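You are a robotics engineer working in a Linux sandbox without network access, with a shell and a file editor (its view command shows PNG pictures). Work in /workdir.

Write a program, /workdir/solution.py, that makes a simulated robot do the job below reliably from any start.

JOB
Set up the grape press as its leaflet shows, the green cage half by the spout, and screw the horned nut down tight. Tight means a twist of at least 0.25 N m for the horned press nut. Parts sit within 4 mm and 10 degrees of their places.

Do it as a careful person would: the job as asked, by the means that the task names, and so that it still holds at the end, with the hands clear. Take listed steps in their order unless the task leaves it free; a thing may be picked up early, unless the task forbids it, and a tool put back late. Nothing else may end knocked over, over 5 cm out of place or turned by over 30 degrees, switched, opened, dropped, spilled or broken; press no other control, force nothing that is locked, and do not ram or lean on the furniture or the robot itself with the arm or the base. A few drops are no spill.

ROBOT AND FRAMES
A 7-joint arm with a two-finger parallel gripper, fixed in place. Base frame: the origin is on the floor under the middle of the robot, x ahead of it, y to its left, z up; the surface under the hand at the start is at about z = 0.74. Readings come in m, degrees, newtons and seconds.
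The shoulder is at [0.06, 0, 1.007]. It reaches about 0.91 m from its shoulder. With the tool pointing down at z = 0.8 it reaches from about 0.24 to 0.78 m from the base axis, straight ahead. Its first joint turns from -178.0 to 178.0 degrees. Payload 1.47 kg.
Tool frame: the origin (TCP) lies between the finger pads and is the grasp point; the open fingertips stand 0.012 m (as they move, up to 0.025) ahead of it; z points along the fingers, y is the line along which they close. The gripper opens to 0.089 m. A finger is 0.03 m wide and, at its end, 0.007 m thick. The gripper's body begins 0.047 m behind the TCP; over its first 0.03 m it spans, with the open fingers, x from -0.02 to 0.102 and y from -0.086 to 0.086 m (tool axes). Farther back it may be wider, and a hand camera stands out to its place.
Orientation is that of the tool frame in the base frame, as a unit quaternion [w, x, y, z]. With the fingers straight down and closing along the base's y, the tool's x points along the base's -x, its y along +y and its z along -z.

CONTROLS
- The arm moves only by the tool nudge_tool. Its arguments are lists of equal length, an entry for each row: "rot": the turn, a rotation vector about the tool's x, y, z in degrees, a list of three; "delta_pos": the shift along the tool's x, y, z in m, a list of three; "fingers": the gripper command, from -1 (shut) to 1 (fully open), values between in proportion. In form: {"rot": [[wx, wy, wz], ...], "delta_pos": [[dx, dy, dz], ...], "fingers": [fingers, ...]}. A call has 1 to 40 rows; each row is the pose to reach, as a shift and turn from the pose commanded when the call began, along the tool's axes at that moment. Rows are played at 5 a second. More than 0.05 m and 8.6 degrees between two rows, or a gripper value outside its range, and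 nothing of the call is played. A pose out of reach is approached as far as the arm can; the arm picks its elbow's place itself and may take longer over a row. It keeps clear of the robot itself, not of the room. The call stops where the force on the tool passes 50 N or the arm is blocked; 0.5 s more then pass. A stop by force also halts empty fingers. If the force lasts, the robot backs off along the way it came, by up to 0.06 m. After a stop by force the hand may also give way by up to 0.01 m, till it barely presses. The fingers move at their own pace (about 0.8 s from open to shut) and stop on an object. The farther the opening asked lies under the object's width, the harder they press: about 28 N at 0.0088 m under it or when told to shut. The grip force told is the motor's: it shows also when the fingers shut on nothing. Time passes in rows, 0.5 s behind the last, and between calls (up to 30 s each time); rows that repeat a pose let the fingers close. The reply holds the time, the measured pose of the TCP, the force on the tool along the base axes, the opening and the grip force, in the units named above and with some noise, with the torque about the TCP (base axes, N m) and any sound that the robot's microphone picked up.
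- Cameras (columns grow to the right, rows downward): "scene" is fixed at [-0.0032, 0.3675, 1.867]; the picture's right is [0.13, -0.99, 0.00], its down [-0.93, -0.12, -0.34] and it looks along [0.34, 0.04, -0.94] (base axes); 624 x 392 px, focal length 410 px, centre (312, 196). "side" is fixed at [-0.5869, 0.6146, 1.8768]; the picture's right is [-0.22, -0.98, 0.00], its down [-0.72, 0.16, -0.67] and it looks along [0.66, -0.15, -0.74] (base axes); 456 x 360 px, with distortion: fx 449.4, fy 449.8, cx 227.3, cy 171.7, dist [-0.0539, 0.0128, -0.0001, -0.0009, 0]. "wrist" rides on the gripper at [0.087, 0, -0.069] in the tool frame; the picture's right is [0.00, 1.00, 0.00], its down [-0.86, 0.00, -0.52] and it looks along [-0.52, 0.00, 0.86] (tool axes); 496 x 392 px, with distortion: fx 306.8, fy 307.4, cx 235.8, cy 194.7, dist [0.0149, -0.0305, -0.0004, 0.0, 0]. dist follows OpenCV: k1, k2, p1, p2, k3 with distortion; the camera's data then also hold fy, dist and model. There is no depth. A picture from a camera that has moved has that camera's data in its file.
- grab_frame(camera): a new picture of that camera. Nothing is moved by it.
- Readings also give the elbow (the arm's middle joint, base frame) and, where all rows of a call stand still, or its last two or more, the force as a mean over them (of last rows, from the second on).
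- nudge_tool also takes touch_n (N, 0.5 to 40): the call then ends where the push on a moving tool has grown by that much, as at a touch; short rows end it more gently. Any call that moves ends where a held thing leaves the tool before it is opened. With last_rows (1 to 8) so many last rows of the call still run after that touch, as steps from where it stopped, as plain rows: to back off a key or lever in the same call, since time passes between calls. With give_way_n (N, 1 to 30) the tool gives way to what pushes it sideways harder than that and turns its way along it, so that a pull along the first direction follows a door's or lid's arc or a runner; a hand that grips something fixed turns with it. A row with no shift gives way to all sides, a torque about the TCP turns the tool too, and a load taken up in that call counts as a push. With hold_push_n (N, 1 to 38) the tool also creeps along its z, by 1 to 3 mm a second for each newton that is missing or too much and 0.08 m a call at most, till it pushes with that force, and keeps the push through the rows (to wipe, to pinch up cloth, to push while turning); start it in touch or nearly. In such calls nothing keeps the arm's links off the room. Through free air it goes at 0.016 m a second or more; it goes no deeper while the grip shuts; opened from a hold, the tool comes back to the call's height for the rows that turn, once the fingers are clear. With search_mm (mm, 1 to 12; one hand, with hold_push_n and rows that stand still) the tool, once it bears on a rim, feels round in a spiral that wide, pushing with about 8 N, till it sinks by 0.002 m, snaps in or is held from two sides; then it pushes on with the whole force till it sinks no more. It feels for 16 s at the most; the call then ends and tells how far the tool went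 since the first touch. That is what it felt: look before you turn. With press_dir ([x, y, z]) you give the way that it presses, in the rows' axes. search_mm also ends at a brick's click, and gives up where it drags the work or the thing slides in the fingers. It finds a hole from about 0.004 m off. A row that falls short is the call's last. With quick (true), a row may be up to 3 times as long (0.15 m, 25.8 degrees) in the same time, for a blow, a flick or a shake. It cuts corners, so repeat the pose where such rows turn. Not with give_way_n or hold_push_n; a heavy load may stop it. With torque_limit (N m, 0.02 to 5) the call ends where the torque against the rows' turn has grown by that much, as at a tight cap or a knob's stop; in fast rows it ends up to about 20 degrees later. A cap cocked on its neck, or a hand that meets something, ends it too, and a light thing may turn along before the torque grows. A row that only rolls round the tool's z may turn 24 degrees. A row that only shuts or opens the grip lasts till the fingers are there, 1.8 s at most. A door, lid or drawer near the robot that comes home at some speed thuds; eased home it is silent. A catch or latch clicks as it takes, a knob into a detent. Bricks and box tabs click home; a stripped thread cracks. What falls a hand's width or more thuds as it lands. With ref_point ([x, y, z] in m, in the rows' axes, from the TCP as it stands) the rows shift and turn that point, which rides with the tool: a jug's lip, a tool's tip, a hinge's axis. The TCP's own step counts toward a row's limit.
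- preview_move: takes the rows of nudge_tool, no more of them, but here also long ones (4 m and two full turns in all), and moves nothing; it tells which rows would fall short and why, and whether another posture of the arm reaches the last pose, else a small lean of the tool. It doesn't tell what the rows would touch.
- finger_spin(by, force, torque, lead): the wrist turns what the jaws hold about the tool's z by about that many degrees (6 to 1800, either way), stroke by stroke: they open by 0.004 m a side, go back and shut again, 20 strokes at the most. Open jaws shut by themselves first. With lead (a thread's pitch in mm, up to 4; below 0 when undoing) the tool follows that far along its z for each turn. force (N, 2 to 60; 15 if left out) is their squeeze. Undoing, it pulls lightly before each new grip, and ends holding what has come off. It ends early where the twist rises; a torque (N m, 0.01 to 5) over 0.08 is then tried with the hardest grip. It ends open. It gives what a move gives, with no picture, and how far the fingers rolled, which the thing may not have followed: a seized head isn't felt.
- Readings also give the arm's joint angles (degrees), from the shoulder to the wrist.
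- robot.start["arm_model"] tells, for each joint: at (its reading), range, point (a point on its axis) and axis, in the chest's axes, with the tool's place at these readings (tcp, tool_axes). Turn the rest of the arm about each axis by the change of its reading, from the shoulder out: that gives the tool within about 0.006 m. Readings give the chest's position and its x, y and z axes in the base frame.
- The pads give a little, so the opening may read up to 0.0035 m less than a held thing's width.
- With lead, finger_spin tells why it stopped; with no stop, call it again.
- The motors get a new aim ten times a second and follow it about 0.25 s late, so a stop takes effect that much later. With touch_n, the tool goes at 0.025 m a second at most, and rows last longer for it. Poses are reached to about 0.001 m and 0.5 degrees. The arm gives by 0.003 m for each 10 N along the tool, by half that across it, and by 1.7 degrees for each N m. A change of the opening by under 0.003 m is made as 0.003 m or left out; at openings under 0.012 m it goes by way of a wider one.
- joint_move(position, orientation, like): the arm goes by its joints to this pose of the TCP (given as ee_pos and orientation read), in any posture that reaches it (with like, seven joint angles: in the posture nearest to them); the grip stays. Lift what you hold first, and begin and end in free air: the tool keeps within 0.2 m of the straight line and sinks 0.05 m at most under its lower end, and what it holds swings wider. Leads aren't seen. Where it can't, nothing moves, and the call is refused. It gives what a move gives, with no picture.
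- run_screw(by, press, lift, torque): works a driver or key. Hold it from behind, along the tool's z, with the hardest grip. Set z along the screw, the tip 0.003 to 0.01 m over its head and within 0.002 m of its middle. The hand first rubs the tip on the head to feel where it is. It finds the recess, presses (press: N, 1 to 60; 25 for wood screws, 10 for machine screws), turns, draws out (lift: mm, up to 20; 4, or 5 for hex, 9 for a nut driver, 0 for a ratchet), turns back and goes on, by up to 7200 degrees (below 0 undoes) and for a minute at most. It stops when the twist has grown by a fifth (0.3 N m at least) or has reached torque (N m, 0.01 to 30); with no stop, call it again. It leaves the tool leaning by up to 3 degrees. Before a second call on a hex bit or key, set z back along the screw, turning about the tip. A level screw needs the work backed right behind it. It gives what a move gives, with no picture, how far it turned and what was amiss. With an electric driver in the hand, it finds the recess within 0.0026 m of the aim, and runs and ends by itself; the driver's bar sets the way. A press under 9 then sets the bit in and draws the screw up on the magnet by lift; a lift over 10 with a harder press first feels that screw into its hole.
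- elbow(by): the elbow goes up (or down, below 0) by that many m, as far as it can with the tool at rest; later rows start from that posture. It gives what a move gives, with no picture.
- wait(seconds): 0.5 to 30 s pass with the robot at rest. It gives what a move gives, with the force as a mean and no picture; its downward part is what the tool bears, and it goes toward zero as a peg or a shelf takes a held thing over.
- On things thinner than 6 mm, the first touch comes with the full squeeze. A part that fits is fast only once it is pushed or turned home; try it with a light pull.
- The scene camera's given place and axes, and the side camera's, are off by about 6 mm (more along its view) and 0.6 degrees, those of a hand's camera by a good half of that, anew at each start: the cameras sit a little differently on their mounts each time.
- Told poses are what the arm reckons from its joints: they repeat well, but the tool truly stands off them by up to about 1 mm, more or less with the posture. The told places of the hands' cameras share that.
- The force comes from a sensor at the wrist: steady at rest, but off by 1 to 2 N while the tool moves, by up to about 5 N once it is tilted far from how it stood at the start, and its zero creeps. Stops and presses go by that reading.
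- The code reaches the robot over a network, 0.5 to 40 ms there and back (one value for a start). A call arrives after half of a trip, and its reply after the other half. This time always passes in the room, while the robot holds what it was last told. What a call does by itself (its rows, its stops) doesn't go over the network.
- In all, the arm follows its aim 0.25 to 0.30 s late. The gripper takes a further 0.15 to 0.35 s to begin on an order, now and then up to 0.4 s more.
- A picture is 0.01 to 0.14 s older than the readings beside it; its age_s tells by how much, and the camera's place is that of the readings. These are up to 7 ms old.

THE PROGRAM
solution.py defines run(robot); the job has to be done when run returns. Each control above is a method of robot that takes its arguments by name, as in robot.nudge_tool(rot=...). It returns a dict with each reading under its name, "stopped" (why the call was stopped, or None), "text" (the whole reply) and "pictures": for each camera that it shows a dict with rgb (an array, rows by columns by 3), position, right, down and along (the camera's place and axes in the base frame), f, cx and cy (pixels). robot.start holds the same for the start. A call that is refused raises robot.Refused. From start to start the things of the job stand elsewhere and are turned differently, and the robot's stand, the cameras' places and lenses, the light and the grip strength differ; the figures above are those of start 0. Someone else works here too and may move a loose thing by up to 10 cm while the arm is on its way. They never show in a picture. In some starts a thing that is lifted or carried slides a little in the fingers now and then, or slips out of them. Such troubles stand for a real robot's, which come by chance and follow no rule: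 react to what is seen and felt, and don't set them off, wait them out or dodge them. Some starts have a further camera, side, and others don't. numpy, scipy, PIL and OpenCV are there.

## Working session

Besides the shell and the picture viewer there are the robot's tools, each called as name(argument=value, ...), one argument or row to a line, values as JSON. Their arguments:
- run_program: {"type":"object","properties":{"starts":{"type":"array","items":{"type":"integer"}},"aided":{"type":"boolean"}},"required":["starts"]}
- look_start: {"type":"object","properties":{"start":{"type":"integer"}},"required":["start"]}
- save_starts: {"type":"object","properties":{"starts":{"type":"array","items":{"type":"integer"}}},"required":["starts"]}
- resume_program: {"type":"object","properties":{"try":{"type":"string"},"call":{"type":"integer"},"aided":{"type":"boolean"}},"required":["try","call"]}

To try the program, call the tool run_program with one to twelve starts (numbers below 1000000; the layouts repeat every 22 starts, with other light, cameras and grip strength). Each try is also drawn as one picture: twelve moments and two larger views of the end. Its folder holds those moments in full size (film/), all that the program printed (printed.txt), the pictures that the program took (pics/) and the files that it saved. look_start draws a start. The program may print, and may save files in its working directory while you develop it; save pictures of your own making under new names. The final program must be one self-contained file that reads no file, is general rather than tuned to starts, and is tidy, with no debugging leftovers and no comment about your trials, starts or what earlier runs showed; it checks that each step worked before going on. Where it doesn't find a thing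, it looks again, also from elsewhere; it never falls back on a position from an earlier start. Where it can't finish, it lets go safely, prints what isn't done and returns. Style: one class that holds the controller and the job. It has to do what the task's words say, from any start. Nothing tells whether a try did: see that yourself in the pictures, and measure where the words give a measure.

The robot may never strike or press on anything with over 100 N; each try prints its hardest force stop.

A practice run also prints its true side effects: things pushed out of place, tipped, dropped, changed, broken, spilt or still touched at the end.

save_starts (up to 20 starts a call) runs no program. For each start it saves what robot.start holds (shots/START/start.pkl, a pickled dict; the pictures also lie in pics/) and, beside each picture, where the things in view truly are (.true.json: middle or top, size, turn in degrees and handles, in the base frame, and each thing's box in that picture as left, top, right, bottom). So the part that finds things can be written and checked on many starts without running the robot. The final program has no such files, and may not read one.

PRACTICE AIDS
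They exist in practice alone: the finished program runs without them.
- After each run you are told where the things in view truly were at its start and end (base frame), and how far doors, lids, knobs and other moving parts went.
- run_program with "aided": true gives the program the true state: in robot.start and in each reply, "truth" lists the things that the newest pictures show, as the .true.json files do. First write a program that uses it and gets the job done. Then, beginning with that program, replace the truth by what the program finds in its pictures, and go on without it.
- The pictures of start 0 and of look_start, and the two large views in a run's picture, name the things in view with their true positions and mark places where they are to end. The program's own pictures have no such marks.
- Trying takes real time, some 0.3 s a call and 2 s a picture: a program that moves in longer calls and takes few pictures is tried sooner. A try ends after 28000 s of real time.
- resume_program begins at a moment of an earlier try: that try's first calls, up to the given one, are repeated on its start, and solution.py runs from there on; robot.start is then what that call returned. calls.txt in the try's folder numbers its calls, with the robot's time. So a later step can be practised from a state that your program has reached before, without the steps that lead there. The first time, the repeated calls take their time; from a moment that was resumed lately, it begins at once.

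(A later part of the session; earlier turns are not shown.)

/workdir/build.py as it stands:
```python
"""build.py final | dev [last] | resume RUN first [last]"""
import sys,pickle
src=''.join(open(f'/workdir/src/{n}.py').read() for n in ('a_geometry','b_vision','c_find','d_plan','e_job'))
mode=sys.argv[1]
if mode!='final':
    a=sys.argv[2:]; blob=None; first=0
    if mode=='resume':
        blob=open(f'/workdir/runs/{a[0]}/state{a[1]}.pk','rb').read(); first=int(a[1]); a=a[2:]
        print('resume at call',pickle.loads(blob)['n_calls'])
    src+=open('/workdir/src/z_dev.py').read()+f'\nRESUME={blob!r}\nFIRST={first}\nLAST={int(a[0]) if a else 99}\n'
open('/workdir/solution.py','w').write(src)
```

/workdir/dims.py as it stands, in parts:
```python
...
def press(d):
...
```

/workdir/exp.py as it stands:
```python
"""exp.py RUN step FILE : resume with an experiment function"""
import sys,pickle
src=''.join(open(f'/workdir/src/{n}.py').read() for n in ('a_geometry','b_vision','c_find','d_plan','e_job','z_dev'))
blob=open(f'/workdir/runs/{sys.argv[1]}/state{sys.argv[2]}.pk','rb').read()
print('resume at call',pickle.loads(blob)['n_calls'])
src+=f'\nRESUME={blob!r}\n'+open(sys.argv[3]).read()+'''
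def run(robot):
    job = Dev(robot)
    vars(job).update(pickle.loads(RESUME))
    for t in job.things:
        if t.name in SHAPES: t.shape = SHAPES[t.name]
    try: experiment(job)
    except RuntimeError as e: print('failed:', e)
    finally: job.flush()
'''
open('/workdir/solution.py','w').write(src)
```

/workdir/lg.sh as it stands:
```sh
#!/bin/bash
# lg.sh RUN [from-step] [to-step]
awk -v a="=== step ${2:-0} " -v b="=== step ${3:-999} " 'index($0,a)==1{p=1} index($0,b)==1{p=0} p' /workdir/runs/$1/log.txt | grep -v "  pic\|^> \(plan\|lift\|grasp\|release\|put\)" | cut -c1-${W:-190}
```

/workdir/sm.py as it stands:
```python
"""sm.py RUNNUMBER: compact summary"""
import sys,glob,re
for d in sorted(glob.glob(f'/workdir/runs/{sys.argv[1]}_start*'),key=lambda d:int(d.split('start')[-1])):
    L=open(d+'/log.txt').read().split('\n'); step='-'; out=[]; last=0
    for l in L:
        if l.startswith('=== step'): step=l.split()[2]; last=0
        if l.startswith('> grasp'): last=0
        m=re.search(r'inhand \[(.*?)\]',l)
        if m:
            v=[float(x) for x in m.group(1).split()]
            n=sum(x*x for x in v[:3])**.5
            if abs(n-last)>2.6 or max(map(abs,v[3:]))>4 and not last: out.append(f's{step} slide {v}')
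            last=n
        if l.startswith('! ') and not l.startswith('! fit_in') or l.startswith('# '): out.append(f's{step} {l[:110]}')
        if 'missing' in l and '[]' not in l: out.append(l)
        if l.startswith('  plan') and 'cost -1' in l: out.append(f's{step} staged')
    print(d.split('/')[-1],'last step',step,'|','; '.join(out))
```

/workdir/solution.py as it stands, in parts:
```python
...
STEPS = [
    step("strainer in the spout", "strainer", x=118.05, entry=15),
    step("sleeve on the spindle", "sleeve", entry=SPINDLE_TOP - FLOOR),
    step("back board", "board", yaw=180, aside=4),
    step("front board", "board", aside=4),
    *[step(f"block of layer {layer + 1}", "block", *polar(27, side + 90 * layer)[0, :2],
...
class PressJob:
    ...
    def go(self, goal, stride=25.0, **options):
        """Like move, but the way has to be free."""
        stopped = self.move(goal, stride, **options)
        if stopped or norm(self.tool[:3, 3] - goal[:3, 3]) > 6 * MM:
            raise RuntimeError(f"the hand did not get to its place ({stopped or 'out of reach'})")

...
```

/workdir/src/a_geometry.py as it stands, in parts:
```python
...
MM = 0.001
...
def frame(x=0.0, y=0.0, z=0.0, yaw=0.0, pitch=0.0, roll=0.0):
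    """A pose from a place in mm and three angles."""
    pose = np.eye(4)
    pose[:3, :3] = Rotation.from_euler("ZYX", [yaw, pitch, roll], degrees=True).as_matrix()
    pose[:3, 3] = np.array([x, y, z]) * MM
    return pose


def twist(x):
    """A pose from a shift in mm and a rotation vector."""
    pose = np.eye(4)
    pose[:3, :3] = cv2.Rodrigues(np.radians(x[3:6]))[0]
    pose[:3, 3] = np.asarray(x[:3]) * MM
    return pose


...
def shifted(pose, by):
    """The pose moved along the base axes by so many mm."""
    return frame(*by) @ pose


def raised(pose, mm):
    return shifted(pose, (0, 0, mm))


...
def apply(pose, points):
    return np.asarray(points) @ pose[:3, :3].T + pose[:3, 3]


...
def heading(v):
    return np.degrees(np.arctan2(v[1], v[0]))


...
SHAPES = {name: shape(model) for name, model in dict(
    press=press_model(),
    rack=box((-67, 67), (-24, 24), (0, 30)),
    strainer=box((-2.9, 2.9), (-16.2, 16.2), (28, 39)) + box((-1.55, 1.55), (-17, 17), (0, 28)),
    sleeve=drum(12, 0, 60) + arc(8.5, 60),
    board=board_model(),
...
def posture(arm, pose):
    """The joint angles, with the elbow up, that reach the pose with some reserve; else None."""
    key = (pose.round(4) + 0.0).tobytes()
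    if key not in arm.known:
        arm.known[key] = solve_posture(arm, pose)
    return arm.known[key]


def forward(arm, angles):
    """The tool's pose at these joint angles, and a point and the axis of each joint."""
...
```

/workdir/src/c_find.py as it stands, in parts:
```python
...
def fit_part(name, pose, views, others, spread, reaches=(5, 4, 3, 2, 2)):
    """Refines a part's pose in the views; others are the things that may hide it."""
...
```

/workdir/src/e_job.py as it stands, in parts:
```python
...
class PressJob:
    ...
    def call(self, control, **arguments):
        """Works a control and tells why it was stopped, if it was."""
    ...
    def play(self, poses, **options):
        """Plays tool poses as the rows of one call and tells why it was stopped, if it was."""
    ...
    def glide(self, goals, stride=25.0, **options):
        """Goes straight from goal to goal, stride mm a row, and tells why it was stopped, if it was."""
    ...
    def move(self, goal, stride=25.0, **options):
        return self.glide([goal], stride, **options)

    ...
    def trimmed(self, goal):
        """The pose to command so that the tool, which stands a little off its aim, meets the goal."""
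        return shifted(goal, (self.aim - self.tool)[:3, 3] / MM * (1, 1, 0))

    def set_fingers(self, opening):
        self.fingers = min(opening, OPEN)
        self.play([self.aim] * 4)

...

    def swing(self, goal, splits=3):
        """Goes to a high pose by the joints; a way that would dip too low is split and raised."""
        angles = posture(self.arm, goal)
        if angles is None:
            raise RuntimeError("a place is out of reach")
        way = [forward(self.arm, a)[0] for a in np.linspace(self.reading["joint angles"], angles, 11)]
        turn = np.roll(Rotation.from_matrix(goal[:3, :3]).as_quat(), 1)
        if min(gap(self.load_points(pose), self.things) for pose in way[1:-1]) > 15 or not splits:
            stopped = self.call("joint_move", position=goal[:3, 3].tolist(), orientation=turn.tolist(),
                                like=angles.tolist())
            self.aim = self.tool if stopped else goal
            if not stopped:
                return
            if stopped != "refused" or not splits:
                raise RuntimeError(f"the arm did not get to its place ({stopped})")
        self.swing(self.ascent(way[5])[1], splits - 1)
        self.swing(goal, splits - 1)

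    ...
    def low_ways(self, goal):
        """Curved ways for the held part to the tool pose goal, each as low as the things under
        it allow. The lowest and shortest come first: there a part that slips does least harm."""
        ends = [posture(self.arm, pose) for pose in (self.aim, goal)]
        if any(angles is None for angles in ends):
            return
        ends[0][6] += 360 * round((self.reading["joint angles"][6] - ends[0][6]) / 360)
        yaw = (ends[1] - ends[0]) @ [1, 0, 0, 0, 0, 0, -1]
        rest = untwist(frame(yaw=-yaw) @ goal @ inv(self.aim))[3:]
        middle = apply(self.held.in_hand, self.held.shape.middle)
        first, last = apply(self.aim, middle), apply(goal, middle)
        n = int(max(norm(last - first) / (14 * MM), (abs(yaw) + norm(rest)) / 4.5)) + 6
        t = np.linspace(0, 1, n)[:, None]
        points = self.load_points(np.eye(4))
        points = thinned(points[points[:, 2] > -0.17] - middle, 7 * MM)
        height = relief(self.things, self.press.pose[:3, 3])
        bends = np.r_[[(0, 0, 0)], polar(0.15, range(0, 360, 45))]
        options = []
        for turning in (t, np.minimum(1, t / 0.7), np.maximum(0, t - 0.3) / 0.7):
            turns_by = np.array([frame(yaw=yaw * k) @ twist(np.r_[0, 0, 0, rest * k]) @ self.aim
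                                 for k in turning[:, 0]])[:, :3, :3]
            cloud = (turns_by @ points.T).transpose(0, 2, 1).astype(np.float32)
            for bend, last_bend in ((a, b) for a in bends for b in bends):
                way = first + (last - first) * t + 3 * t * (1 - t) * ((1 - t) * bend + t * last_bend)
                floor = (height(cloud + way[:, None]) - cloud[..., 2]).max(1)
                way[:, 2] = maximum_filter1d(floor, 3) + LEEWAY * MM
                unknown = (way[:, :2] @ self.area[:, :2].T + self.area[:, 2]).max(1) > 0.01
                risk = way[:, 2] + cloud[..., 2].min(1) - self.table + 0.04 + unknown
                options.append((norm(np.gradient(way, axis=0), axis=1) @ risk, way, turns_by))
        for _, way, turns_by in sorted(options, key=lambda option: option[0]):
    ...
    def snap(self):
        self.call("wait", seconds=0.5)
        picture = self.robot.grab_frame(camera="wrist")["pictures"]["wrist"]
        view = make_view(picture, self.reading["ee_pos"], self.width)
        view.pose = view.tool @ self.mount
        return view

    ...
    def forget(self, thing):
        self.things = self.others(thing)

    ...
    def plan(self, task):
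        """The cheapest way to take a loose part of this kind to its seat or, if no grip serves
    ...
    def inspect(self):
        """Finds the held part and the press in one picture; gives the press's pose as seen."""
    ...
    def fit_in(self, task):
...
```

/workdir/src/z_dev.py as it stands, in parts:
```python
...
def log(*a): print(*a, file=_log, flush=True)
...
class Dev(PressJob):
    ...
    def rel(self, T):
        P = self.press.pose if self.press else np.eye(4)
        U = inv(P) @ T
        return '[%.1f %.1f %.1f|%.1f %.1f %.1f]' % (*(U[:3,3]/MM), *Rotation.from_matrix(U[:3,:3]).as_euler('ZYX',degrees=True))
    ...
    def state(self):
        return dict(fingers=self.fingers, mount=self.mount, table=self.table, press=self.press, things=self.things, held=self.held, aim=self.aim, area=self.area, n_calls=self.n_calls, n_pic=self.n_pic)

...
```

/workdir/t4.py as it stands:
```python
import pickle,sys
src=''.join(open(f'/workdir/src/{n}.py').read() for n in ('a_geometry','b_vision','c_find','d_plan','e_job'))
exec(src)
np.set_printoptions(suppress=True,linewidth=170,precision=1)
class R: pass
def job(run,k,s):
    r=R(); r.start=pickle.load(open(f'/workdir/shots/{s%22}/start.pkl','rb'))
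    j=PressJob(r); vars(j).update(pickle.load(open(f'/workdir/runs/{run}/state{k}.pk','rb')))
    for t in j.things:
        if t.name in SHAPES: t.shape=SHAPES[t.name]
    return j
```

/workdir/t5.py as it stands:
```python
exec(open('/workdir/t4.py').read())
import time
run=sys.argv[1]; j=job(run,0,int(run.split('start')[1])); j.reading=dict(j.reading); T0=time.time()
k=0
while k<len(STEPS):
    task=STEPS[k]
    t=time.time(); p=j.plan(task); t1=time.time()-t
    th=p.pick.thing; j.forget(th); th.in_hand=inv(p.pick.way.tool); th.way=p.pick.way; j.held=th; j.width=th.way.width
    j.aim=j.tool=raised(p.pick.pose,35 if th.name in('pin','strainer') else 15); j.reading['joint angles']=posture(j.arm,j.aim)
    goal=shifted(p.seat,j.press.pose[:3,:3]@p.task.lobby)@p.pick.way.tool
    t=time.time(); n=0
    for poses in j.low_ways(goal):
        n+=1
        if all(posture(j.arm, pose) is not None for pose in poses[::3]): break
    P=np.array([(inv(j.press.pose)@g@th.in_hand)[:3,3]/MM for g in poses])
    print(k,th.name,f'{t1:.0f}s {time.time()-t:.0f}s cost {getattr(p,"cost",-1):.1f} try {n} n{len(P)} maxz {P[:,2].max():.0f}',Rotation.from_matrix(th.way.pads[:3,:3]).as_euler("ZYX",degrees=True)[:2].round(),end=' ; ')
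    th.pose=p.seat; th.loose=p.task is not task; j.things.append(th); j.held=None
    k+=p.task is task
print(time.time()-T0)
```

```bash
cd /workdir && python3 - <<'E'
exec(open('/workdir/t4.py').read())
j=job('020_start4',3,4); j.reading=dict(j.reading)
p=j.plan(STEPS[3])
th=p.pick.thing; j.forget(th); th.in_hand=inv(p.pick.way.tool); th.way=p.pick.way; j.held=th; j.width=th.way.width
j.aim=j.tool=raised(p.pick.pose,15); j.reading['joint angles']=posture(j.arm,j.aim)
goal=shifted(p.seat,j.press.pose[:3,:3]@p.task.lobby)@p.pick.way.tool
poses=next(j.low_ways(goal))
for q in poses[::4]: print((inv(j.press.pose)@q)[:3,3]/MM, posture(j.arm,q))
E
```

```text
[-79.9 414.3  60.3] [ 26.7  64.6   0.   47.8 -30.5  75.6 110.1]
[-69.9 364.2  60.3] [ 29.5  48.6   0.   77.  -36.   58.2 107.2]
[-57.3 322.3  84.8] [ 31.4  36.5   0.   94.5 -40.7  47.  100.3]
[-42.8 287.9  84.8] [ 31.7  29.2   0.  107.7 -46.8  34.9  93.8]
[-27.  260.   84.9] [ 30.6  23.6   0.  117.8 -53.   23.3  85.8]
[-10.6 237.9  84.9] None
[  5.7 220.5  84.9] None
[ 21.3 206.7  84.9] None
[ 35.6 195.4  84.9] None
[ 48.1 185.4  84.9] [ 32.3  10.7   0.  135.5  63.2  21.3 -98. ]
[ 58.2 175.6  84.9] [  28.8   10.9    0.   133.8   55.7   31.7 -107.8]
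[ 65.7 164.6 111.6] [  26.3    9.2    0.   130.    44.8   44.1 -112.8]
[ 70.4 151.  111.6] [  26.4   11.8    0.   125.5   39.3   52.  -120.8]
[ 74.4 131.9 111.6] [  28.7   10.2    0.   127.8   40.4   50.5 -119.8]
[ 75.6 109.  111.6] [  31.7    9.     0.   129.6   41.7   48.7 -118.3]
[ 73.5  81.4 111.6] [  35.6    8.4    0.   130.7   43.2   46.6 -116.2]
[ 67.9  48.1 111.6] [  40.3    8.5    0.   130.8   44.8   44.3 -113.4]
[ 58.2   8.3 156.5] [  45.     4.5    0.   128.4   41.5   46.8 -103.9]
```

```bash
cd /workdir && python3 - <<'E'
s=open('src/e_job.py').read()
old=s[s.index('        ends = [posture(self.arm, pose) for pose in (self.aim, goal)]'):s.index('        middle = apply(self.held.in_hand')]
new='''        angles = np.array(self.reading["joint angles"])
        change = self.reach(goal) - angles
'''
s=s.replace(old,new)
s=s.replace("(abs(yaw) + norm(rest)) / 4.5)) + 6","norm(change[4:]) / 4.5)) + 6")
s=s.replace('''            turns_by = np.array([frame(yaw=yaw * k) @ twist(np.r_[0, 0, 0, rest * k]) @ self.aim
                                 for k in turning[:, 0]])[:, :3, :3]
''','''            turns_by = np.array([forward(self.arm, angles + change * k)[0][:3, :3] for k in turning])
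''')
s=s.replace('''        angles = posture(self.arm, goal)
        if angles is None:
            raise RuntimeError("a place is out of reach")
        way =''','''        angles = self.reach(goal)
        way =''')
s=s.replace('''    def swing(self''','''    def reach(self, pose):
        angles = posture(self.arm, pose)
        if angles is None:
            raise RuntimeError("a place is out of reach")
        return angles

    def swing(self''')
open('src/e_job.py','w').write(s)
E
python3 t5.py 020_start4 | cut -c1-330; python3 build.py dev
```

```text
0 strainer 0s 1s cost 4.7 try 1 n55 maxz 67 [90.  0.] ; 1 sleeve 5s 0s cost 3.3 try 1 n24 maxz 198 [ 0. 28.] ; 2 board 2s 0s cost 4.4 try 1 n21 maxz 112 [60. 16.] ; 3 board 2s 1s cost 4.9 try 1 n62 maxz 112 [-90. -38.] ; 4 block 7s 0s cost 7.8 try 1 n38 maxz 87 [180.   0.] ; 5 block 8s 0s cost 8.3 try 1 n24 maxz 141 [0. 0.] ; 6 
```

run_program(
  starts=[1],
)

```text
start 1: the program ran to its end; ended at 1079 s after 547 calls; force stops 0; side effects: wj press nut is still touched; picture: runs/021_start1/film.png
truly, at the start (base frame, m): black-banded cage half middle [0.27, 0.638, 0.781], turned -44.0 degrees; green-banded cage half middle [0.151, 0.603, 0.781], turned -45.0 degrees; half-moon board middle [0.552, 0.379, 0.756], turned -10.0 degrees; half-moon board middle [0.704, 0.241, 0.756], turned -37.0 degrees; press block middle [0.414, 0.315, 0.752], turned 40.0 degrees; press block middle [0.463, 0.271, 0.752], turned 36.0 degrees; press block middle [0.51, 0.207, 0.752], turned 37.0 degrees; press block middle [0.587, 0.201, 0.752], turned 55.0 degrees; press block middle [0.626, 0.161, 0.752], turned 38.0 degrees; press block middle [0.635, 0.048, 0.752], turned 47.0 degrees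; spindle sleeve middle [0.335, 0.222, 0.77], turned -33.0 degrees; red pressure plate middle [0.115, 0.5, 0.75], turned -65.0 degrees; brass thrust ring middle [0.227, 0.448, 0.744], turned -74.0 degrees; cage pin middle [0.428, 0.144, 0.779], turned -45.0 degrees; cage pin middle [0.459, 0.114, 0.779], turned -45.0 degrees; brass spout strainer middle [0.495, 0.078, 0.775], turned 45.0 degrees
truly, at the end (base frame, m): black-banded cage half middle [0.401, 0.472, 0.817], turned 135.0 degrees; green-banded cage half middle [0.349, 0.42, 0.817], turned -45.0 degrees; half-moon board middle [0.4, 0.47, 0.792], turned -45.0 degrees; half-moon board middle [0.351, 0.421, 0.792], turned 135.0 degrees; press block middle [0.396, 0.426, 0.85], turned 49.0 degrees; press block middle [0.396, 0.425, 0.802], turned 41.0 degrees; press block middle [0.356, 0.467, 0.802], turned 49.0 degrees; press block middle [0.393, 0.466, 0.826], turned 135.0 degrees; press block middle [0.356, 0.427, 0.826], turned -45.0 degrees; press block middle [0.357, 0.466, 0.85], turned 45.0 degrees; spindle sleeve middle [0.375, 0.446, 0.806], turned -138.0 degrees; red pressure plate middle [0.375, 0.446, 0.872], turned -45.0 degrees; brass thrust ring middle [0.375, 0.446, 0.886], turned 151.0 degrees; cage pin middle [0.443, 0.378, 0.833], turned -180.0 degrees; cage pin middle [0.306, 0.514, 0.833], turned 45.0 degrees; brass spout strainer middle [0.29, 0.362, 0.796], turned 135.0 degrees
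```

```bash
cd /workdir && python3 sm.py 021; ./lg.sh 021_start1 | grep "grasp\|refit\|!\|STOP" | grep -v "as much" | cut -c1-110 | awk '{print $1,$2,$3,$4,$(NF-5),$(NF-4),$(NF-3),$(NF-2)}' | paste - - - | cut -c1-200
```

```text
021_start1 last step 99 | 
refit strainer 0.74 n82 -> [175.3 346.4 15.6|-90.1	grasp strainer 0.67 n22 0.09 0. 0.01 -0.	refit strainer 0.70 n82 -> [119.5 -0.7 36.2|-1.0
refit sleeve 0.61 n97 -> [185.8 129.5 -0.1|134.9	grasp sleeve 0.78 n68 -0.38 0.04 0.07 0.02	refit sleeve 0.81 n85 -> [-1.4 -0.1 36.1|30.1
refit board 0.78 n221 -> [-49.9 192.7 -0.6|-145.0	grasp board 0.65 n174 [-0.27 0.04 0.08 -0.05	refit board 0.79 n166 -> [-0.8 0.0 35.7|-179.6
refit board 0.78 n212 -> [-53.6 382.2 -0.7|-172.4	grasp board 0.70 n156 [-0.44 -0.3 0.09 -0.07	refit board 0.74 n198 -> [0.1 0.5 35.8|-0.5
refit block 0.92 n113 -> [61.3 185.2 -0.8|170.7	grasp block 0.76 n57 [-0.7 -0.14 -0.01 0.01	refit block 0.82 n112 -> [-0.2 29.1 50.1|175.9
refit block 0.90 n113 -> [72.9 264.4 -0.8|172.0	grasp block 0.78 n57 [-1.05 0.15 0.02 -0.	refit block 0.77 n113 -> [-1.3 -28.5 50.1|-176.0
refit block 0.94 n113 -> [23.6 323.1 -0.7|-169.7	grasp block 0.79 n66 [-1.45 0.02 -0.01 0.01	refit block 0.87 n113 -> [-26.8 -1.9 74.0|-90.0
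refit block 0.90 n112 -> [24.0 378.9 -0.3|172.7	grasp block 0.79 n66 1.04 0.06 0.09 -0.	refit block 0.84 n113 -> [26.9 -0.5 74.1|90.1
refit block 0.91 n113 -> [97.6 465.2 -0.2|-177.9	grasp block 0.74 n45 [-1.03 0.16 -0.02 0.	refit block 0.87 n113 -> [-1.3 -27.2 98.1|-180.0
refit block 0.97 n75 -> [64.4 119.8 -0.8|174.7	grasp block 0.92 n52 [-0.17 -0.14 0.08 -0.02	refit block 0.95 n75 -> [-0.9 28.6 98.2|-176.2
refit black 0.63 n510 -> [-98.5 -210.7 0.3|1.2	grasp black 0.48 n341 0.86 -0.04 -0.04 -0.28	refit black 0.61 n478 -> [-0.0 -0.7 36.0|179.8
refit green 0.63 n535 -> [10.1 -270.1 0.0|-0.1	grasp green 0.51 n342 0.48 -0.06 0.15 0.11	refit green 0.69 n499 -> [-0.5 -0.6 35.9|0.2
refit pin 0.84 n42 -> [175.7 251.2 -0.1|134.9	grasp pin 0.58 n41 -0.42 0.01 -0. 0.	refit pin 0.61 n38 -> [-0.3 96.1 54.6|-0.2
refit pin 0.87 n42 -> [175.7 294.7 -0.2|134.9	grasp pin 0.64 n38 -0.95 0.01 0.02 -0.02	refit pin 0.66 n38 -> [0.6 -96.4 54.6|-135.1
refit plate 0.84 n200 -> [144.7 -222.5 -0.1|-110.0	grasp plate 0.70 n170 0. 0.09 -0.03 -0.02	refit plate 0.78 n186 -> [-0.8 -0.4 122.0|-90.0
refit ring 0.78 n80 -> [103.1 -106.3 -0.1|134.9	grasp ring 0.54 n61 0.13 -0.01 -0.01 0.05	refit ring 0.81 n68 -> [-1.1 -0.2 142.2|0.0
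refit nut 0.75 n160 -> [179.9 -393.0 -0.1|-100.8	grasp nut 0.60 n130 [-0.21 0.01 0.06 -0.02	
```

```bash
cd /workdir && ./lg.sh 021_start1 16; cat > x3.py <<'E'
def experiment(j):
    global VERBOSE
    j.fit_in(STEPS[16])
    pickle.dump(j.state(), open('state17.pk', 'wb')); log('=== step 17')
    j.inspect()
    def show(tag):
        r=j.reading; log('EXP',tag,j.rel(j.tool),r['contact_force'],r['moment'],r['joint angles'][6],round(j.width,1),r['stopped'],[l for l in r['text'].split('\n') if 'sound' in l or 'click' in l or 'went' in l])
    show('on')
    def turn(by,**o):
        n=int(abs(by)/10+.99)
        s=j.play([j.aim@frame(yaw=by*(k+1)/n) for k in range(n)],**o); show(f'turn {by}'); return s
    j7=j.reading['joint angles'][6]
    for k in range(8):
        if j.reading['joint angles'][6]>135: break
        if turn(30,hold_push_n=4,torque_limit=0.3): break
    j.inspect()
E
python3 exp.py 021_start1 16 x3.py
```

```text
=== step 16 after call 527
> fit_in horned nut
  plan [179.9 -393.1 -0.1|-100.8 0.0 0.0] pads [ 0.  0. 12.] [0. 0.] tcp 26.7 open 52 cost 2.0 seat [0.0 -0.0 182.0|180.0 0.0 0.0]
  refit nut 0.75 n160 [-0.14 -0.   -0.04  0.    0.    0.01] -> [179.9 -393.0 -0.1|-100.8 0.0 0.0]
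  536 nudge4 t1057.2 [179.6 -392.9 27.0|-100.9 0.0 -180.0] F[-0.4, -0.1, -1.0] w38.2 
  grasp nut 0.60 n130 [-0.21  0.01  0.06 -0.02  0.05  0.07]
  way 39 180,-392,13 156,-378,13 132,-330,13 104,-244,13 80,-163,13 52,-74,143 28,-21,195 0,0,195
  fits [0.56 0.55 0.15 0.13 0.1 ] press 0.86 n188 [-0.35 -0.19 -0.11  0.    0.    0.  ] inhand [-0.2 -0.   0.2  0.1 -0.3 -0. ] -> held [-0.4 -0.2 195.1|-179.9 0.1 0.2]
=== step 99 after call 547
resume at call 527
```

resume_program(
  try="021_start1",
  call=527,
)

```text
start 1: the program ran to its end; ended at 1087 s after 29 calls; force stops 0; side effects: wj press nut is still touched; picture: runs/022_start1/film.png
truly, at the start (base frame, m): black-banded cage half middle [0.27, 0.638, 0.781], turned -44.0 degrees; green-banded cage half middle [0.151, 0.603, 0.781], turned -45.0 degrees; half-moon board middle [0.552, 0.379, 0.756], turned -10.0 degrees; half-moon board middle [0.704, 0.241, 0.756], turned -37.0 degrees; press block middle [0.414, 0.315, 0.752], turned 40.0 degrees; press block middle [0.463, 0.271, 0.752], turned 36.0 degrees; press block middle [0.51, 0.207, 0.752], turned 37.0 degrees; press block middle [0.587, 0.201, 0.752], turned 55.0 degrees; press block middle [0.626, 0.161, 0.752], turned 38.0 degrees; press block middle [0.635, 0.048, 0.752], turned 47.0 degrees; spindle sleeve middle [0.335, 0.222, 0.77], turned -33.0 degrees; red pressure plate middle [0.115, 0.5, 0.75], turned -65.0 degrees; brass thrust ring middle [0.227, 0.448, 0.744], turned -74.0 degrees; cage pin middle [0.428, 0.144, 0.779], turned -45.0 degrees; cage pin middle [0.459, 0.114, 0.779], turned -45.0 degrees; brass spout strainer middle [0.495, 0.078, 0.775], turned 45.0 degrees
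truly, at the end (base frame, m): black-banded cage half middle [0.401, 0.472, 0.817], turned 135.0 degrees; green-banded cage half middle [0.349, 0.42, 0.817], turned -45.0 degrees; half-moon board middle [0.4, 0.47, 0.792], turned -45.0 degrees; half-moon board middle [0.351, 0.421, 0.792], turned 135.0 degrees; press block middle [0.396, 0.426, 0.85], turned 49.0 degrees; press block middle [0.396, 0.425, 0.802], turned 41.0 degrees; press block middle [0.356, 0.467, 0.802], turned 49.0 degrees; press block middle [0.393, 0.466, 0.826], turned 135.0 degrees; press block middle [0.356, 0.427, 0.826], turned -45.0 degrees; press block middle [0.357, 0.466, 0.85], turned 45.0 degrees; spindle sleeve middle [0.375, 0.446, 0.806], turned -138.0 degrees; red pressure plate middle [0.375, 0.446, 0.872], turned -45.0 degrees; brass thrust ring middle [0.375, 0.446, 0.886], turned 151.0 degrees; cage pin middle [0.443, 0.378, 0.833], turned -180.0 degrees; cage pin middle [0.306, 0.514, 0.833], turned 45.0 degrees; brass spout strainer middle [0.29, 0.362, 0.796], turned 135.0 degrees
```

```bash
cd /workdir && grep "EXP\|fits\|STOP\|===" runs/022_start1/log.txt | cut -c1-250
```

```text
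  fits [0.52 0.51 0.15 0.1  0.09] press 0.85 n197 [-0.35 -0.22 -0.14  0.    0.    0.  ] inhand [-1.7  0.1  0.1  0.1 -0.2  0. ] -> held [-0.6 -0.2 195.5|180.0 -0.0 -0.1]
=== step 17
  fits [0.56 0.55 0.11 0.1  0.09] press 0.86 n172 [-0.43  0.25 -0.09  0.    0.    0.  ] inhand [-1.8  0.1  0.1  0.2 -0.2  0.3] -> held [-0.0 -0.0 174.1|179.7 0.0 0.0]
EXP on [-1.8 -0.1 200.9|179.9 -0.1 179.9] [-0.6, -0.2, -2.3] [0.01, -0.11, 0.02] 5.6 38.2 None []
EXP turn 30 [-1.1 -0.1 194.8|150.1 -0.1 179.9] [0.0, -0.4, -2.9] [-0.01, -0.09, 0.02] 34.8 38.2 None []
EXP turn 30 [-0.6 1.6 189.3|119.9 -0.0 179.8] [-0.4, -5.1, -1.8] [0.04, -0.08, 0.05] 63.8 38.2 None []
EXP turn 30 [-0.0 1.9 189.1|89.7 -0.1 179.7] [-3.2, -9.5, 2.3] [0.02, -0.1, 0.07] 93.2 38.2 None []
EXP turn 30 [0.8 1.2 188.7|59.9 -0.2 179.9] [-4.1, -9.1, 2.6] [-0.17, 0.15, 0.06] 122.1 38.2 None []
EXP turn 30 [1.1 0.9 188.5|29.8 -0.4 180.0] [-3.8, -8.1, 1.4] [-0.16, 0.18, 0.05] 151.3 38.2 None []
  fits [0.5  0.5  0.1  0.13 0.11] press 0.80 n137 [ 0.02  0.12 -0.2   0.    0.    0.  ] inhand [-1.7  0.1  0.3  0.1 -0.9 -0.1] -> held [-0.4 -0.0 161.4|29.9 0.5 0.1]
```

```bash
cd /workdir && cat > x3.py <<'E'
def experiment(j):
    thing=j.held; thing.shape=SHAPES['nut']
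    def show(tag):
        r=j.reading; log('EXP',tag,j.rel(j.tool),r['contact_force'],r['moment'],r['joint angles'][6],round(j.width,1),r['stopped'],[l for l in r['text'].split('\n') if 'sound' in l or 'click' in l or 'went' in l or 'heard' in l])
    axis=j.inspect()
    j.move(raised(j.aim,-25),1.5,touch_n=3); show('down')
    def turn(by,per,**o):
        n=int(abs(by)/per+.99)
        for f in range(0,n,40):
            a=j.aim
            s=j.play([axis@frame(yaw=-by/n*(k+1))@inv(axis)@a for k in range(min(40,n-f))],**o)
            if s: break
        show(f'turn {by:.0f}'); return s
    for k in range(12):
        z=(j.tool[2,3]-j.table)/MM-26.8
        s=turn(160-j.reading['joint angles'][6],7 if z>153.5 else 3,hold_push_n=4,torque_limit=0.4)
        if s:
            j.call('wait',seconds=1); show('wait')
            turn(20,0.7,torque_limit=0.2)
            j.call('wait',seconds=1); show('wait')
            break
        thing.pose=j.tool@thing.in_hand; j.held=None
        j.set_fingers(52); j.aim=j.tool; low=j.aim
        j.go(raised(low,45),12)
        nut=axis@frame(z=(thing.pose[2,3]-axis[2,3])/MM,yaw=heading((inv(axis)@thing.pose)[:,0]))
        g=nut@frame(yaw=180)@thing.way.tool
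        a=j.aim
        j.glide([axis@frame(yaw=y)@inv(axis)@a for y in (60,120)]+[raised(g,45)])
        fit=fit_part('nut',nut,[j.snap()],j.things,[.5,.5,1,0,0,3]); log('EXP fit',fit.mean,fit.x,j.rel(fit.pose))
        g=fit.pose@frame(yaw=180)@thing.way.tool
        j.go(j.trimmed(g),4,touch_n=5); j.set_fingers(0); show('grip')
        thing.in_hand=inv(j.tool)@fit.pose@frame(yaw=180); j.held=thing
    j.held=None; j.set_fingers(52); show('open'); j.aim=j.tool; j.go(raised(j.aim,70)); j.snap()
E
python3 exp.py 022_start1 17 x3.py
```

```text
resume at call 547
```

resume_program(
  try="022_start1",
  call=547,
)

```text
start 1: the program ran to its end; ended at 1364 s after 106 calls; force stops 0; side effects: none; picture: runs/023_start1/film.png
truly, at the start (base frame, m): black-banded cage half middle [0.27, 0.638, 0.781], turned -44.0 degrees; green-banded cage half middle [0.151, 0.603, 0.781], turned -45.0 degrees; half-moon board middle [0.552, 0.379, 0.756], turned -10.0 degrees; half-moon board middle [0.704, 0.241, 0.756], turned -37.0 degrees; press block middle [0.414, 0.315, 0.752], turned 40.0 degrees; press block middle [0.463, 0.271, 0.752], turned 36.0 degrees; press block middle [0.51, 0.207, 0.752], turned 37.0 degrees; press block middle [0.587, 0.201, 0.752], turned 55.0 degrees; press block middle [0.626, 0.161, 0.752], turned 38.0 degrees; press block middle [0.635, 0.048, 0.752], turned 47.0 degrees; spindle sleeve middle [0.335, 0.222, 0.77], turned -33.0 degrees; red pressure plate middle [0.115, 0.5, 0.75], turned -65.0 degrees; brass thrust ring middle [0.227, 0.448, 0.744], turned -74.0 degrees; cage pin middle [0.428, 0.144, 0.779], turned -45.0 degrees; cage pin middle [0.459, 0.114, 0.779], turned -45.0 degrees; brass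 spout strainer middle [0.495, 0.078, 0.775], turned 45.0 degrees
truly, at the end (base frame, m): black-banded cage half middle [0.401, 0.472, 0.817], turned 135.0 degrees; green-banded cage half middle [0.349, 0.42, 0.817], turned -45.0 degrees; half-moon board middle [0.4, 0.47, 0.792], turned -45.0 degrees; half-moon board middle [0.351, 0.421, 0.792], turned 135.0 degrees; press block middle [0.396, 0.426, 0.85], turned 49.0 degrees; press block middle [0.396, 0.425, 0.802], turned 41.0 degrees; press block middle [0.356, 0.467, 0.802], turned 49.0 degrees; press block middle [0.393, 0.466, 0.826], turned 135.0 degrees; press block middle [0.356, 0.427, 0.826], turned -45.0 degrees; press block middle [0.357, 0.466, 0.85], turned 45.0 degrees; red pressure plate middle [0.375, 0.446, 0.872], turned -45.0 degrees; brass thrust ring middle [0.375, 0.446, 0.886], turned 151.0 degrees; cage pin middle [0.443, 0.378, 0.833], turned -180.0 degrees; cage pin middle [0.306, 0.514, 0.833], turned 45.0 degrees; brass spout strainer middle [0.29, 0.362, 0.796], turned 135.0 degrees; horned press nut middle [0.375, 0.445, 0.91], turned -105.0 degrees
```

```bash
cd /workdir && grep "EXP\|===" runs/023_start1/log.txt | cut -c1-250
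```

```text
EXP down [-1.2 0.1 189.3|179.9 -0.1 179.9] [0.4, 0.2, -3.1] [-0.02, -0.07, 0.01] 5.4 38.2 stopped in row 10: the force on the tool changed by as much as was asked; the commanded pose now lies on the row's line, as far along as the tool got []
EXP turn 155 [1.4 1.1 188.1|25.5 -0.3 179.8] [-1.7, -5.7, 3.4] [-0.03, 0.03, 0.05] 155.3 38.2 None []
EXP fit 0.6825994849205017 [0.28 0.11 0.58 0.   0.   0.61] [-0.0 0.2 161.8|25.8 0.0 0.0]
EXP grip [-0.8 0.0 186.7|-154.0 -0.4 179.8] [-0.3, -0.3, -0.7] [-0.01, -0.06, 0.01] -19.0 38.2 None []
EXP turn 179 [1.1 0.9 185.5|26.8 -0.3 179.9] [-4.4, -7.4, 3.7] [-0.12, 0.13, 0.06] 155.6 38.2 None []
EXP fit 0.682108998298645 [0.27 0.01 0.09 0.   0.   0.12] [-0.0 0.1 160.7|26.7 0.0 0.0]
EXP grip [-0.8 -0.4 186.2|-153.2 -0.5 -179.8] [-0.3, -0.3, -0.6] [0.06, -0.02, 0.03] -19.5 38.2 None []
EXP turn 180 [1.2 0.7 184.8|27.3 -0.5 -179.7] [-1.7, -1.4, 2.7] [-0.02, -0.01, 0.05] 156.3 38.2 None []
EXP fit 0.7024915814399719 [ 0.25 -0.01  0.33  0.    0.    0.28] [-0.0 0.0 159.6|27.5 0.0 0.0]
EXP grip [-0.2 0.0 184.0|-152.6 0.0 179.7] [-0.1, -0.8, -0.2] [0.09, -0.01, 0.01] -19.0 38.2 None []
EXP turn 179 [0.3 0.1 182.8|28.4 -0.3 179.9] [-4.7, -7.0, 4.8] [-0.04, -0.05, 0.05] 155.4 38.2 None []
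EXP fit 0.7177010774612427 [ 0.29  0.1   0.48  0.    0.   -0.1 ] [-0.0 0.2 158.9|28.4 0.0 0.0]
EXP grip [-0.1 0.1 184.2|-151.3 -0.5 179.7] [0.1, -0.6, -0.3] [0.09, 0.01, 0.01] -19.9 38.2 None []
EXP turn 180 [0.5 0.6 182.9|28.7 -0.2 179.9] [-6.7, -10.5, 3.0] [-0.2, 0.1, 0.05] 155.6 38.2 None []
EXP fit 0.688528299331665 [ 0.15  0.04  0.21  0.    0.   -0.18] [-0.1 0.0 157.8|28.2 0.0 0.0]
EXP grip [-0.2 -0.1 184.9|-151.8 0.1 -179.9] [-0.1, -0.6, -0.8] [0.07, -0.02, 0.01] -19.3 38.2 None []
EXP turn 179 [0.6 0.7 183.9|29.1 -0.1 179.9] [-2.5, -3.9, 3.7] [0.02, -0.03, 0.05] 155.9 38.2 None []
EXP fit 0.6969314813613892 [ 0.16  0.13  0.03  0.    0.   -0.03] [-0.2 0.1 156.9|29.0 0.0 0.0]
EXP grip [-0.2 0.1 180.9|-151.2 -0.0 179.8] [-0.2, -0.7, -0.7] [0.09, -0.03, 0.01] -19.3 38.2 None []
EXP turn 179 [0.3 0.4 179.7|29.4 -0.2 -180.0] [-2.4, -6.9, 3.5] [-0.19, 0.19, 0.04] 155.7 38.2 None []
EXP fit 0.6831870079040527 [ 0.27 -0.11  0.25  0.    0.    0.21] [0.0 -0.0 155.9|29.8 0.0 0.0]
EXP grip [-0.7 -0.1 181.3|-149.9 -0.1 179.6] [0.4, -0.5, -0.5] [0.04, 0.02, 0.03] -20.3 38.2 None []
EXP turn 180 [-0.8 -0.1 179.1|29.4 -0.4 180.0] [-4.0, -11.9, 3.7] [-0.28, -0.05, 0.02] 155.9 38.2 None []
EXP fit 0.6932674050331116 [0.42 0.16 1.14 0.   0.   1.97] [0.0 0.3 154.9|31.0 0.0 0.0]
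EXP grip [0.1 0.1 181.6|-149.3 -0.2 -180.0] [-0.1, -0.1, -0.6] [0.0, -0.05, 0.02] -21.2 38.2 None []
EXP turn 181 [0.3 0.5 180.2|29.7 -0.1 -179.8] [-1.8, -7.6, 4.7] [-0.15, -0.07, 0.06] 155.9 38.2 None []
EXP fit 0.6770302653312683 [ 0.3   0.03  0.47  0.    0.   -0.21] [-0.0 0.1 153.9|29.8 0.0 0.0]
EXP grip [0.1 0.1 178.7|-149.8 -0.3 179.9] [0.1, -0.1, -0.6] [0.0, -0.01, 0.02] -20.4 38.2 None []
EXP turn 180 [-0.4 -0.3 176.5|29.3 -0.3 -179.8] [3.3, -6.9, 3.8] [-0.22, -0.03, 0.07] 156.4 38.2 None []
EXP fit 0.6543064713478088 [0.27 0.09 0.95 0.   0.   1.18] [-0.1 0.2 152.7|30.1 0.0 0.0]
EXP grip [-0.0 0.2 179.4|-149.8 -0.2 -179.9] [0.5, -0.3, -0.4] [0.08, 0.26, 0.04] -20.5 38.2 None []
EXP turn 180 [0.1 0.4 177.7|29.5 -0.1 179.9] [-1.2, -6.4, 5.7] [-0.08, 0.09, 0.06] 156.0 38.2 None []
EXP fit 0.648326575756073 [ 0.22 -0.05  0.86  0.    0.    0.59] [-0.0 0.0 151.8|30.0 0.0 0.0]
EXP grip [-0.2 0.4 176.9|-149.8 -0.3 -179.6] [0.4, 0.2, -0.3] [0.02, 0.2, 0.01] -20.5 38.2 None []
EXP turn 180 [-0.2 0.1 175.3|29.7 -0.0 179.7] [-1.1, -7.8, 4.1] [-0.3, 0.07, 0.06] 155.6 38.2 None []
EXP fit 0.6576521992683411 [ 0.4  -0.04  0.86  0.    0.    0.17] [0.1 0.1 151.1|29.7 0.0 0.0]
EXP grip [-0.6 -0.2 176.6|-150.4 -0.4 180.0] [0.5, 0.2, -0.4] [0.0, 0.23, 0.01] -19.6 38.2 None []
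EXP open [-0.6 -0.2 176.6|-150.4 -0.4 180.0] [0.1, 0.5, -0.6] [-0.09, -0.01, 0.02] -19.6 51.5 None []
```

```bash
cd /workdir && sed -i 's/range(12)/range(18)/; s/z>153.5 else 3/z>151.5 else 3/' x3.py && sed -i 's|(self.aim - self.tool)\[:3, 3\] / MM \* (1, 1, 0))|(self.aim - self.tool)[:3, 3] / MM)|' src/e_job.py && python3 exp.py 022_start1 17 x3.py
```

```text
resume at call 547
```

resume_program(
  try="022_start1",
  call=547,
)

```text
start 1: the program ran to its end; ended at 1352 s after 107 calls; force stops 0; side effects: none; picture: runs/024_start1/film.png
truly, at the start (base frame, m): black-banded cage half middle [0.27, 0.638, 0.781], turned -44.0 degrees; green-banded cage half middle [0.151, 0.603, 0.781], turned -45.0 degrees; half-moon board middle [0.552, 0.379, 0.756], turned -10.0 degrees; half-moon board middle [0.704, 0.241, 0.756], turned -37.0 degrees; press block middle [0.414, 0.315, 0.752], turned 40.0 degrees; press block middle [0.463, 0.271, 0.752], turned 36.0 degrees; press block middle [0.51, 0.207, 0.752], turned 37.0 degrees; press block middle [0.587, 0.201, 0.752], turned 55.0 degrees; press block middle [0.626, 0.161, 0.752], turned 38.0 degrees; press block middle [0.635, 0.048, 0.752], turned 47.0 degrees; spindle sleeve middle [0.335, 0.222, 0.77], turned -33.0 degrees; red pressure plate middle [0.115, 0.5, 0.75], turned -65.0 degrees; brass thrust ring middle [0.227, 0.448, 0.744], turned -74.0 degrees; cage pin middle [0.428, 0.144, 0.779], turned -45.0 degrees; cage pin middle [0.459, 0.114, 0.779], turned -45.0 degrees; brass spout strainer middle [0.495, 0.078, 0.775], turned 45.0 degrees
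truly, at the end (base frame, m): black-banded cage half middle [0.401, 0.472, 0.817], turned 135.0 degrees; green-banded cage half middle [0.349, 0.42, 0.817], turned -45.0 degrees; half-moon board middle [0.4, 0.47, 0.792], turned -45.0 degrees; half-moon board middle [0.351, 0.421, 0.792], turned 135.0 degrees; press block middle [0.395, 0.426, 0.85], turned 49.0 degrees; press block middle [0.396, 0.425, 0.802], turned 41.0 degrees; press block middle [0.356, 0.467, 0.802], turned 49.0 degrees; press block middle [0.393, 0.466, 0.826], turned 135.0 degrees; press block middle [0.356, 0.427, 0.826], turned -45.0 degrees; press block middle [0.357, 0.466, 0.85], turned 45.0 degrees; red pressure plate middle [0.375, 0.447, 0.872], turned -45.0 degrees; brass thrust ring middle [0.375, 0.446, 0.886], turned 151.0 degrees; cage pin middle [0.443, 0.378, 0.833], turned -180.0 degrees; cage pin middle [0.306, 0.514, 0.833], turned 45.0 degrees; brass spout strainer middle [0.29, 0.362, 0.796], turned 135.0 degrees; horned press nut middle [0.375, 0.445, 0.91], turned -179.0 degrees
```

```bash
cd /workdir && grep "EXP\|===" runs/024_start1/log.txt | cut -c1-250 | tail -11
```

```text
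EXP turn 181 [0.3 0.3 178.4|29.7 -0.4 -179.7] [-1.2, -8.4, 4.0] [-0.19, 0.0, 0.05] 156.2 38.2 None []
EXP fit 0.6784263253211975 [0.19 0.2  0.12 0.   0.   0.38] [-0.2 0.2 151.9|30.0 0.0 0.0]
EXP grip [0.1 0.3 178.9|-150.0 -0.2 -180.0] [0.6, -0.4, -0.2] [-0.03, -0.28, -0.01] -20.2 38.2 None []
EXP turn 180 [0.1 0.3 177.7|29.6 -0.3 179.8] [-1.7, -3.8, 3.1] [-0.09, 0.09, 0.06] 155.7 38.2 None []
EXP fit 0.6546337604522705 [ 0.29 -0.03  0.37  0.    0.    0.21] [0.0 0.1 151.1|29.8 0.0 0.0]
EXP grip [-0.4 0.0 177.5|-150.3 -0.3 179.9] [0.2, 0.5, -0.4] [-0.15, -0.19, -0.01] -19.7 38.2 None []
EXP turn 180 [-1.2 3.0 176.3|121.1 -0.4 179.8] [0.7, 0.7, -0.5] [-0.31, 0.05, 0.04] 67.0 37.4 stopped in row 31: the torque grew by the amount asked; the commanded pose is now the measured one []
EXP wait [-1.3 3.0 176.3|121.2 -0.4 179.8] [-1.1, -1.6, 0.3] [0.1, -0.12, 0.02] 66.8 37.4 None []
EXP turn 20 [-1.3 3.0 176.3|121.0 -0.4 179.9] [-0.3, -1.1, -0.7] [0.2, -0.1, 0.04] 67.0 37.4 stopped in row 3: the torque grew by the amount asked; the commanded pose is now the measured one []
EXP wait [-1.2 3.0 176.3|121.2 -0.4 179.9] [0.6, 0.5, -0.6] [-0.27, 0.11, 0.08] 66.9 37.4 None []
EXP open [-1.2 3.0 176.3|121.2 -0.4 179.9] [0.2, 0.1, -0.7] [-0.04, -0.01, 0.02] 66.9 51.8 None []
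```

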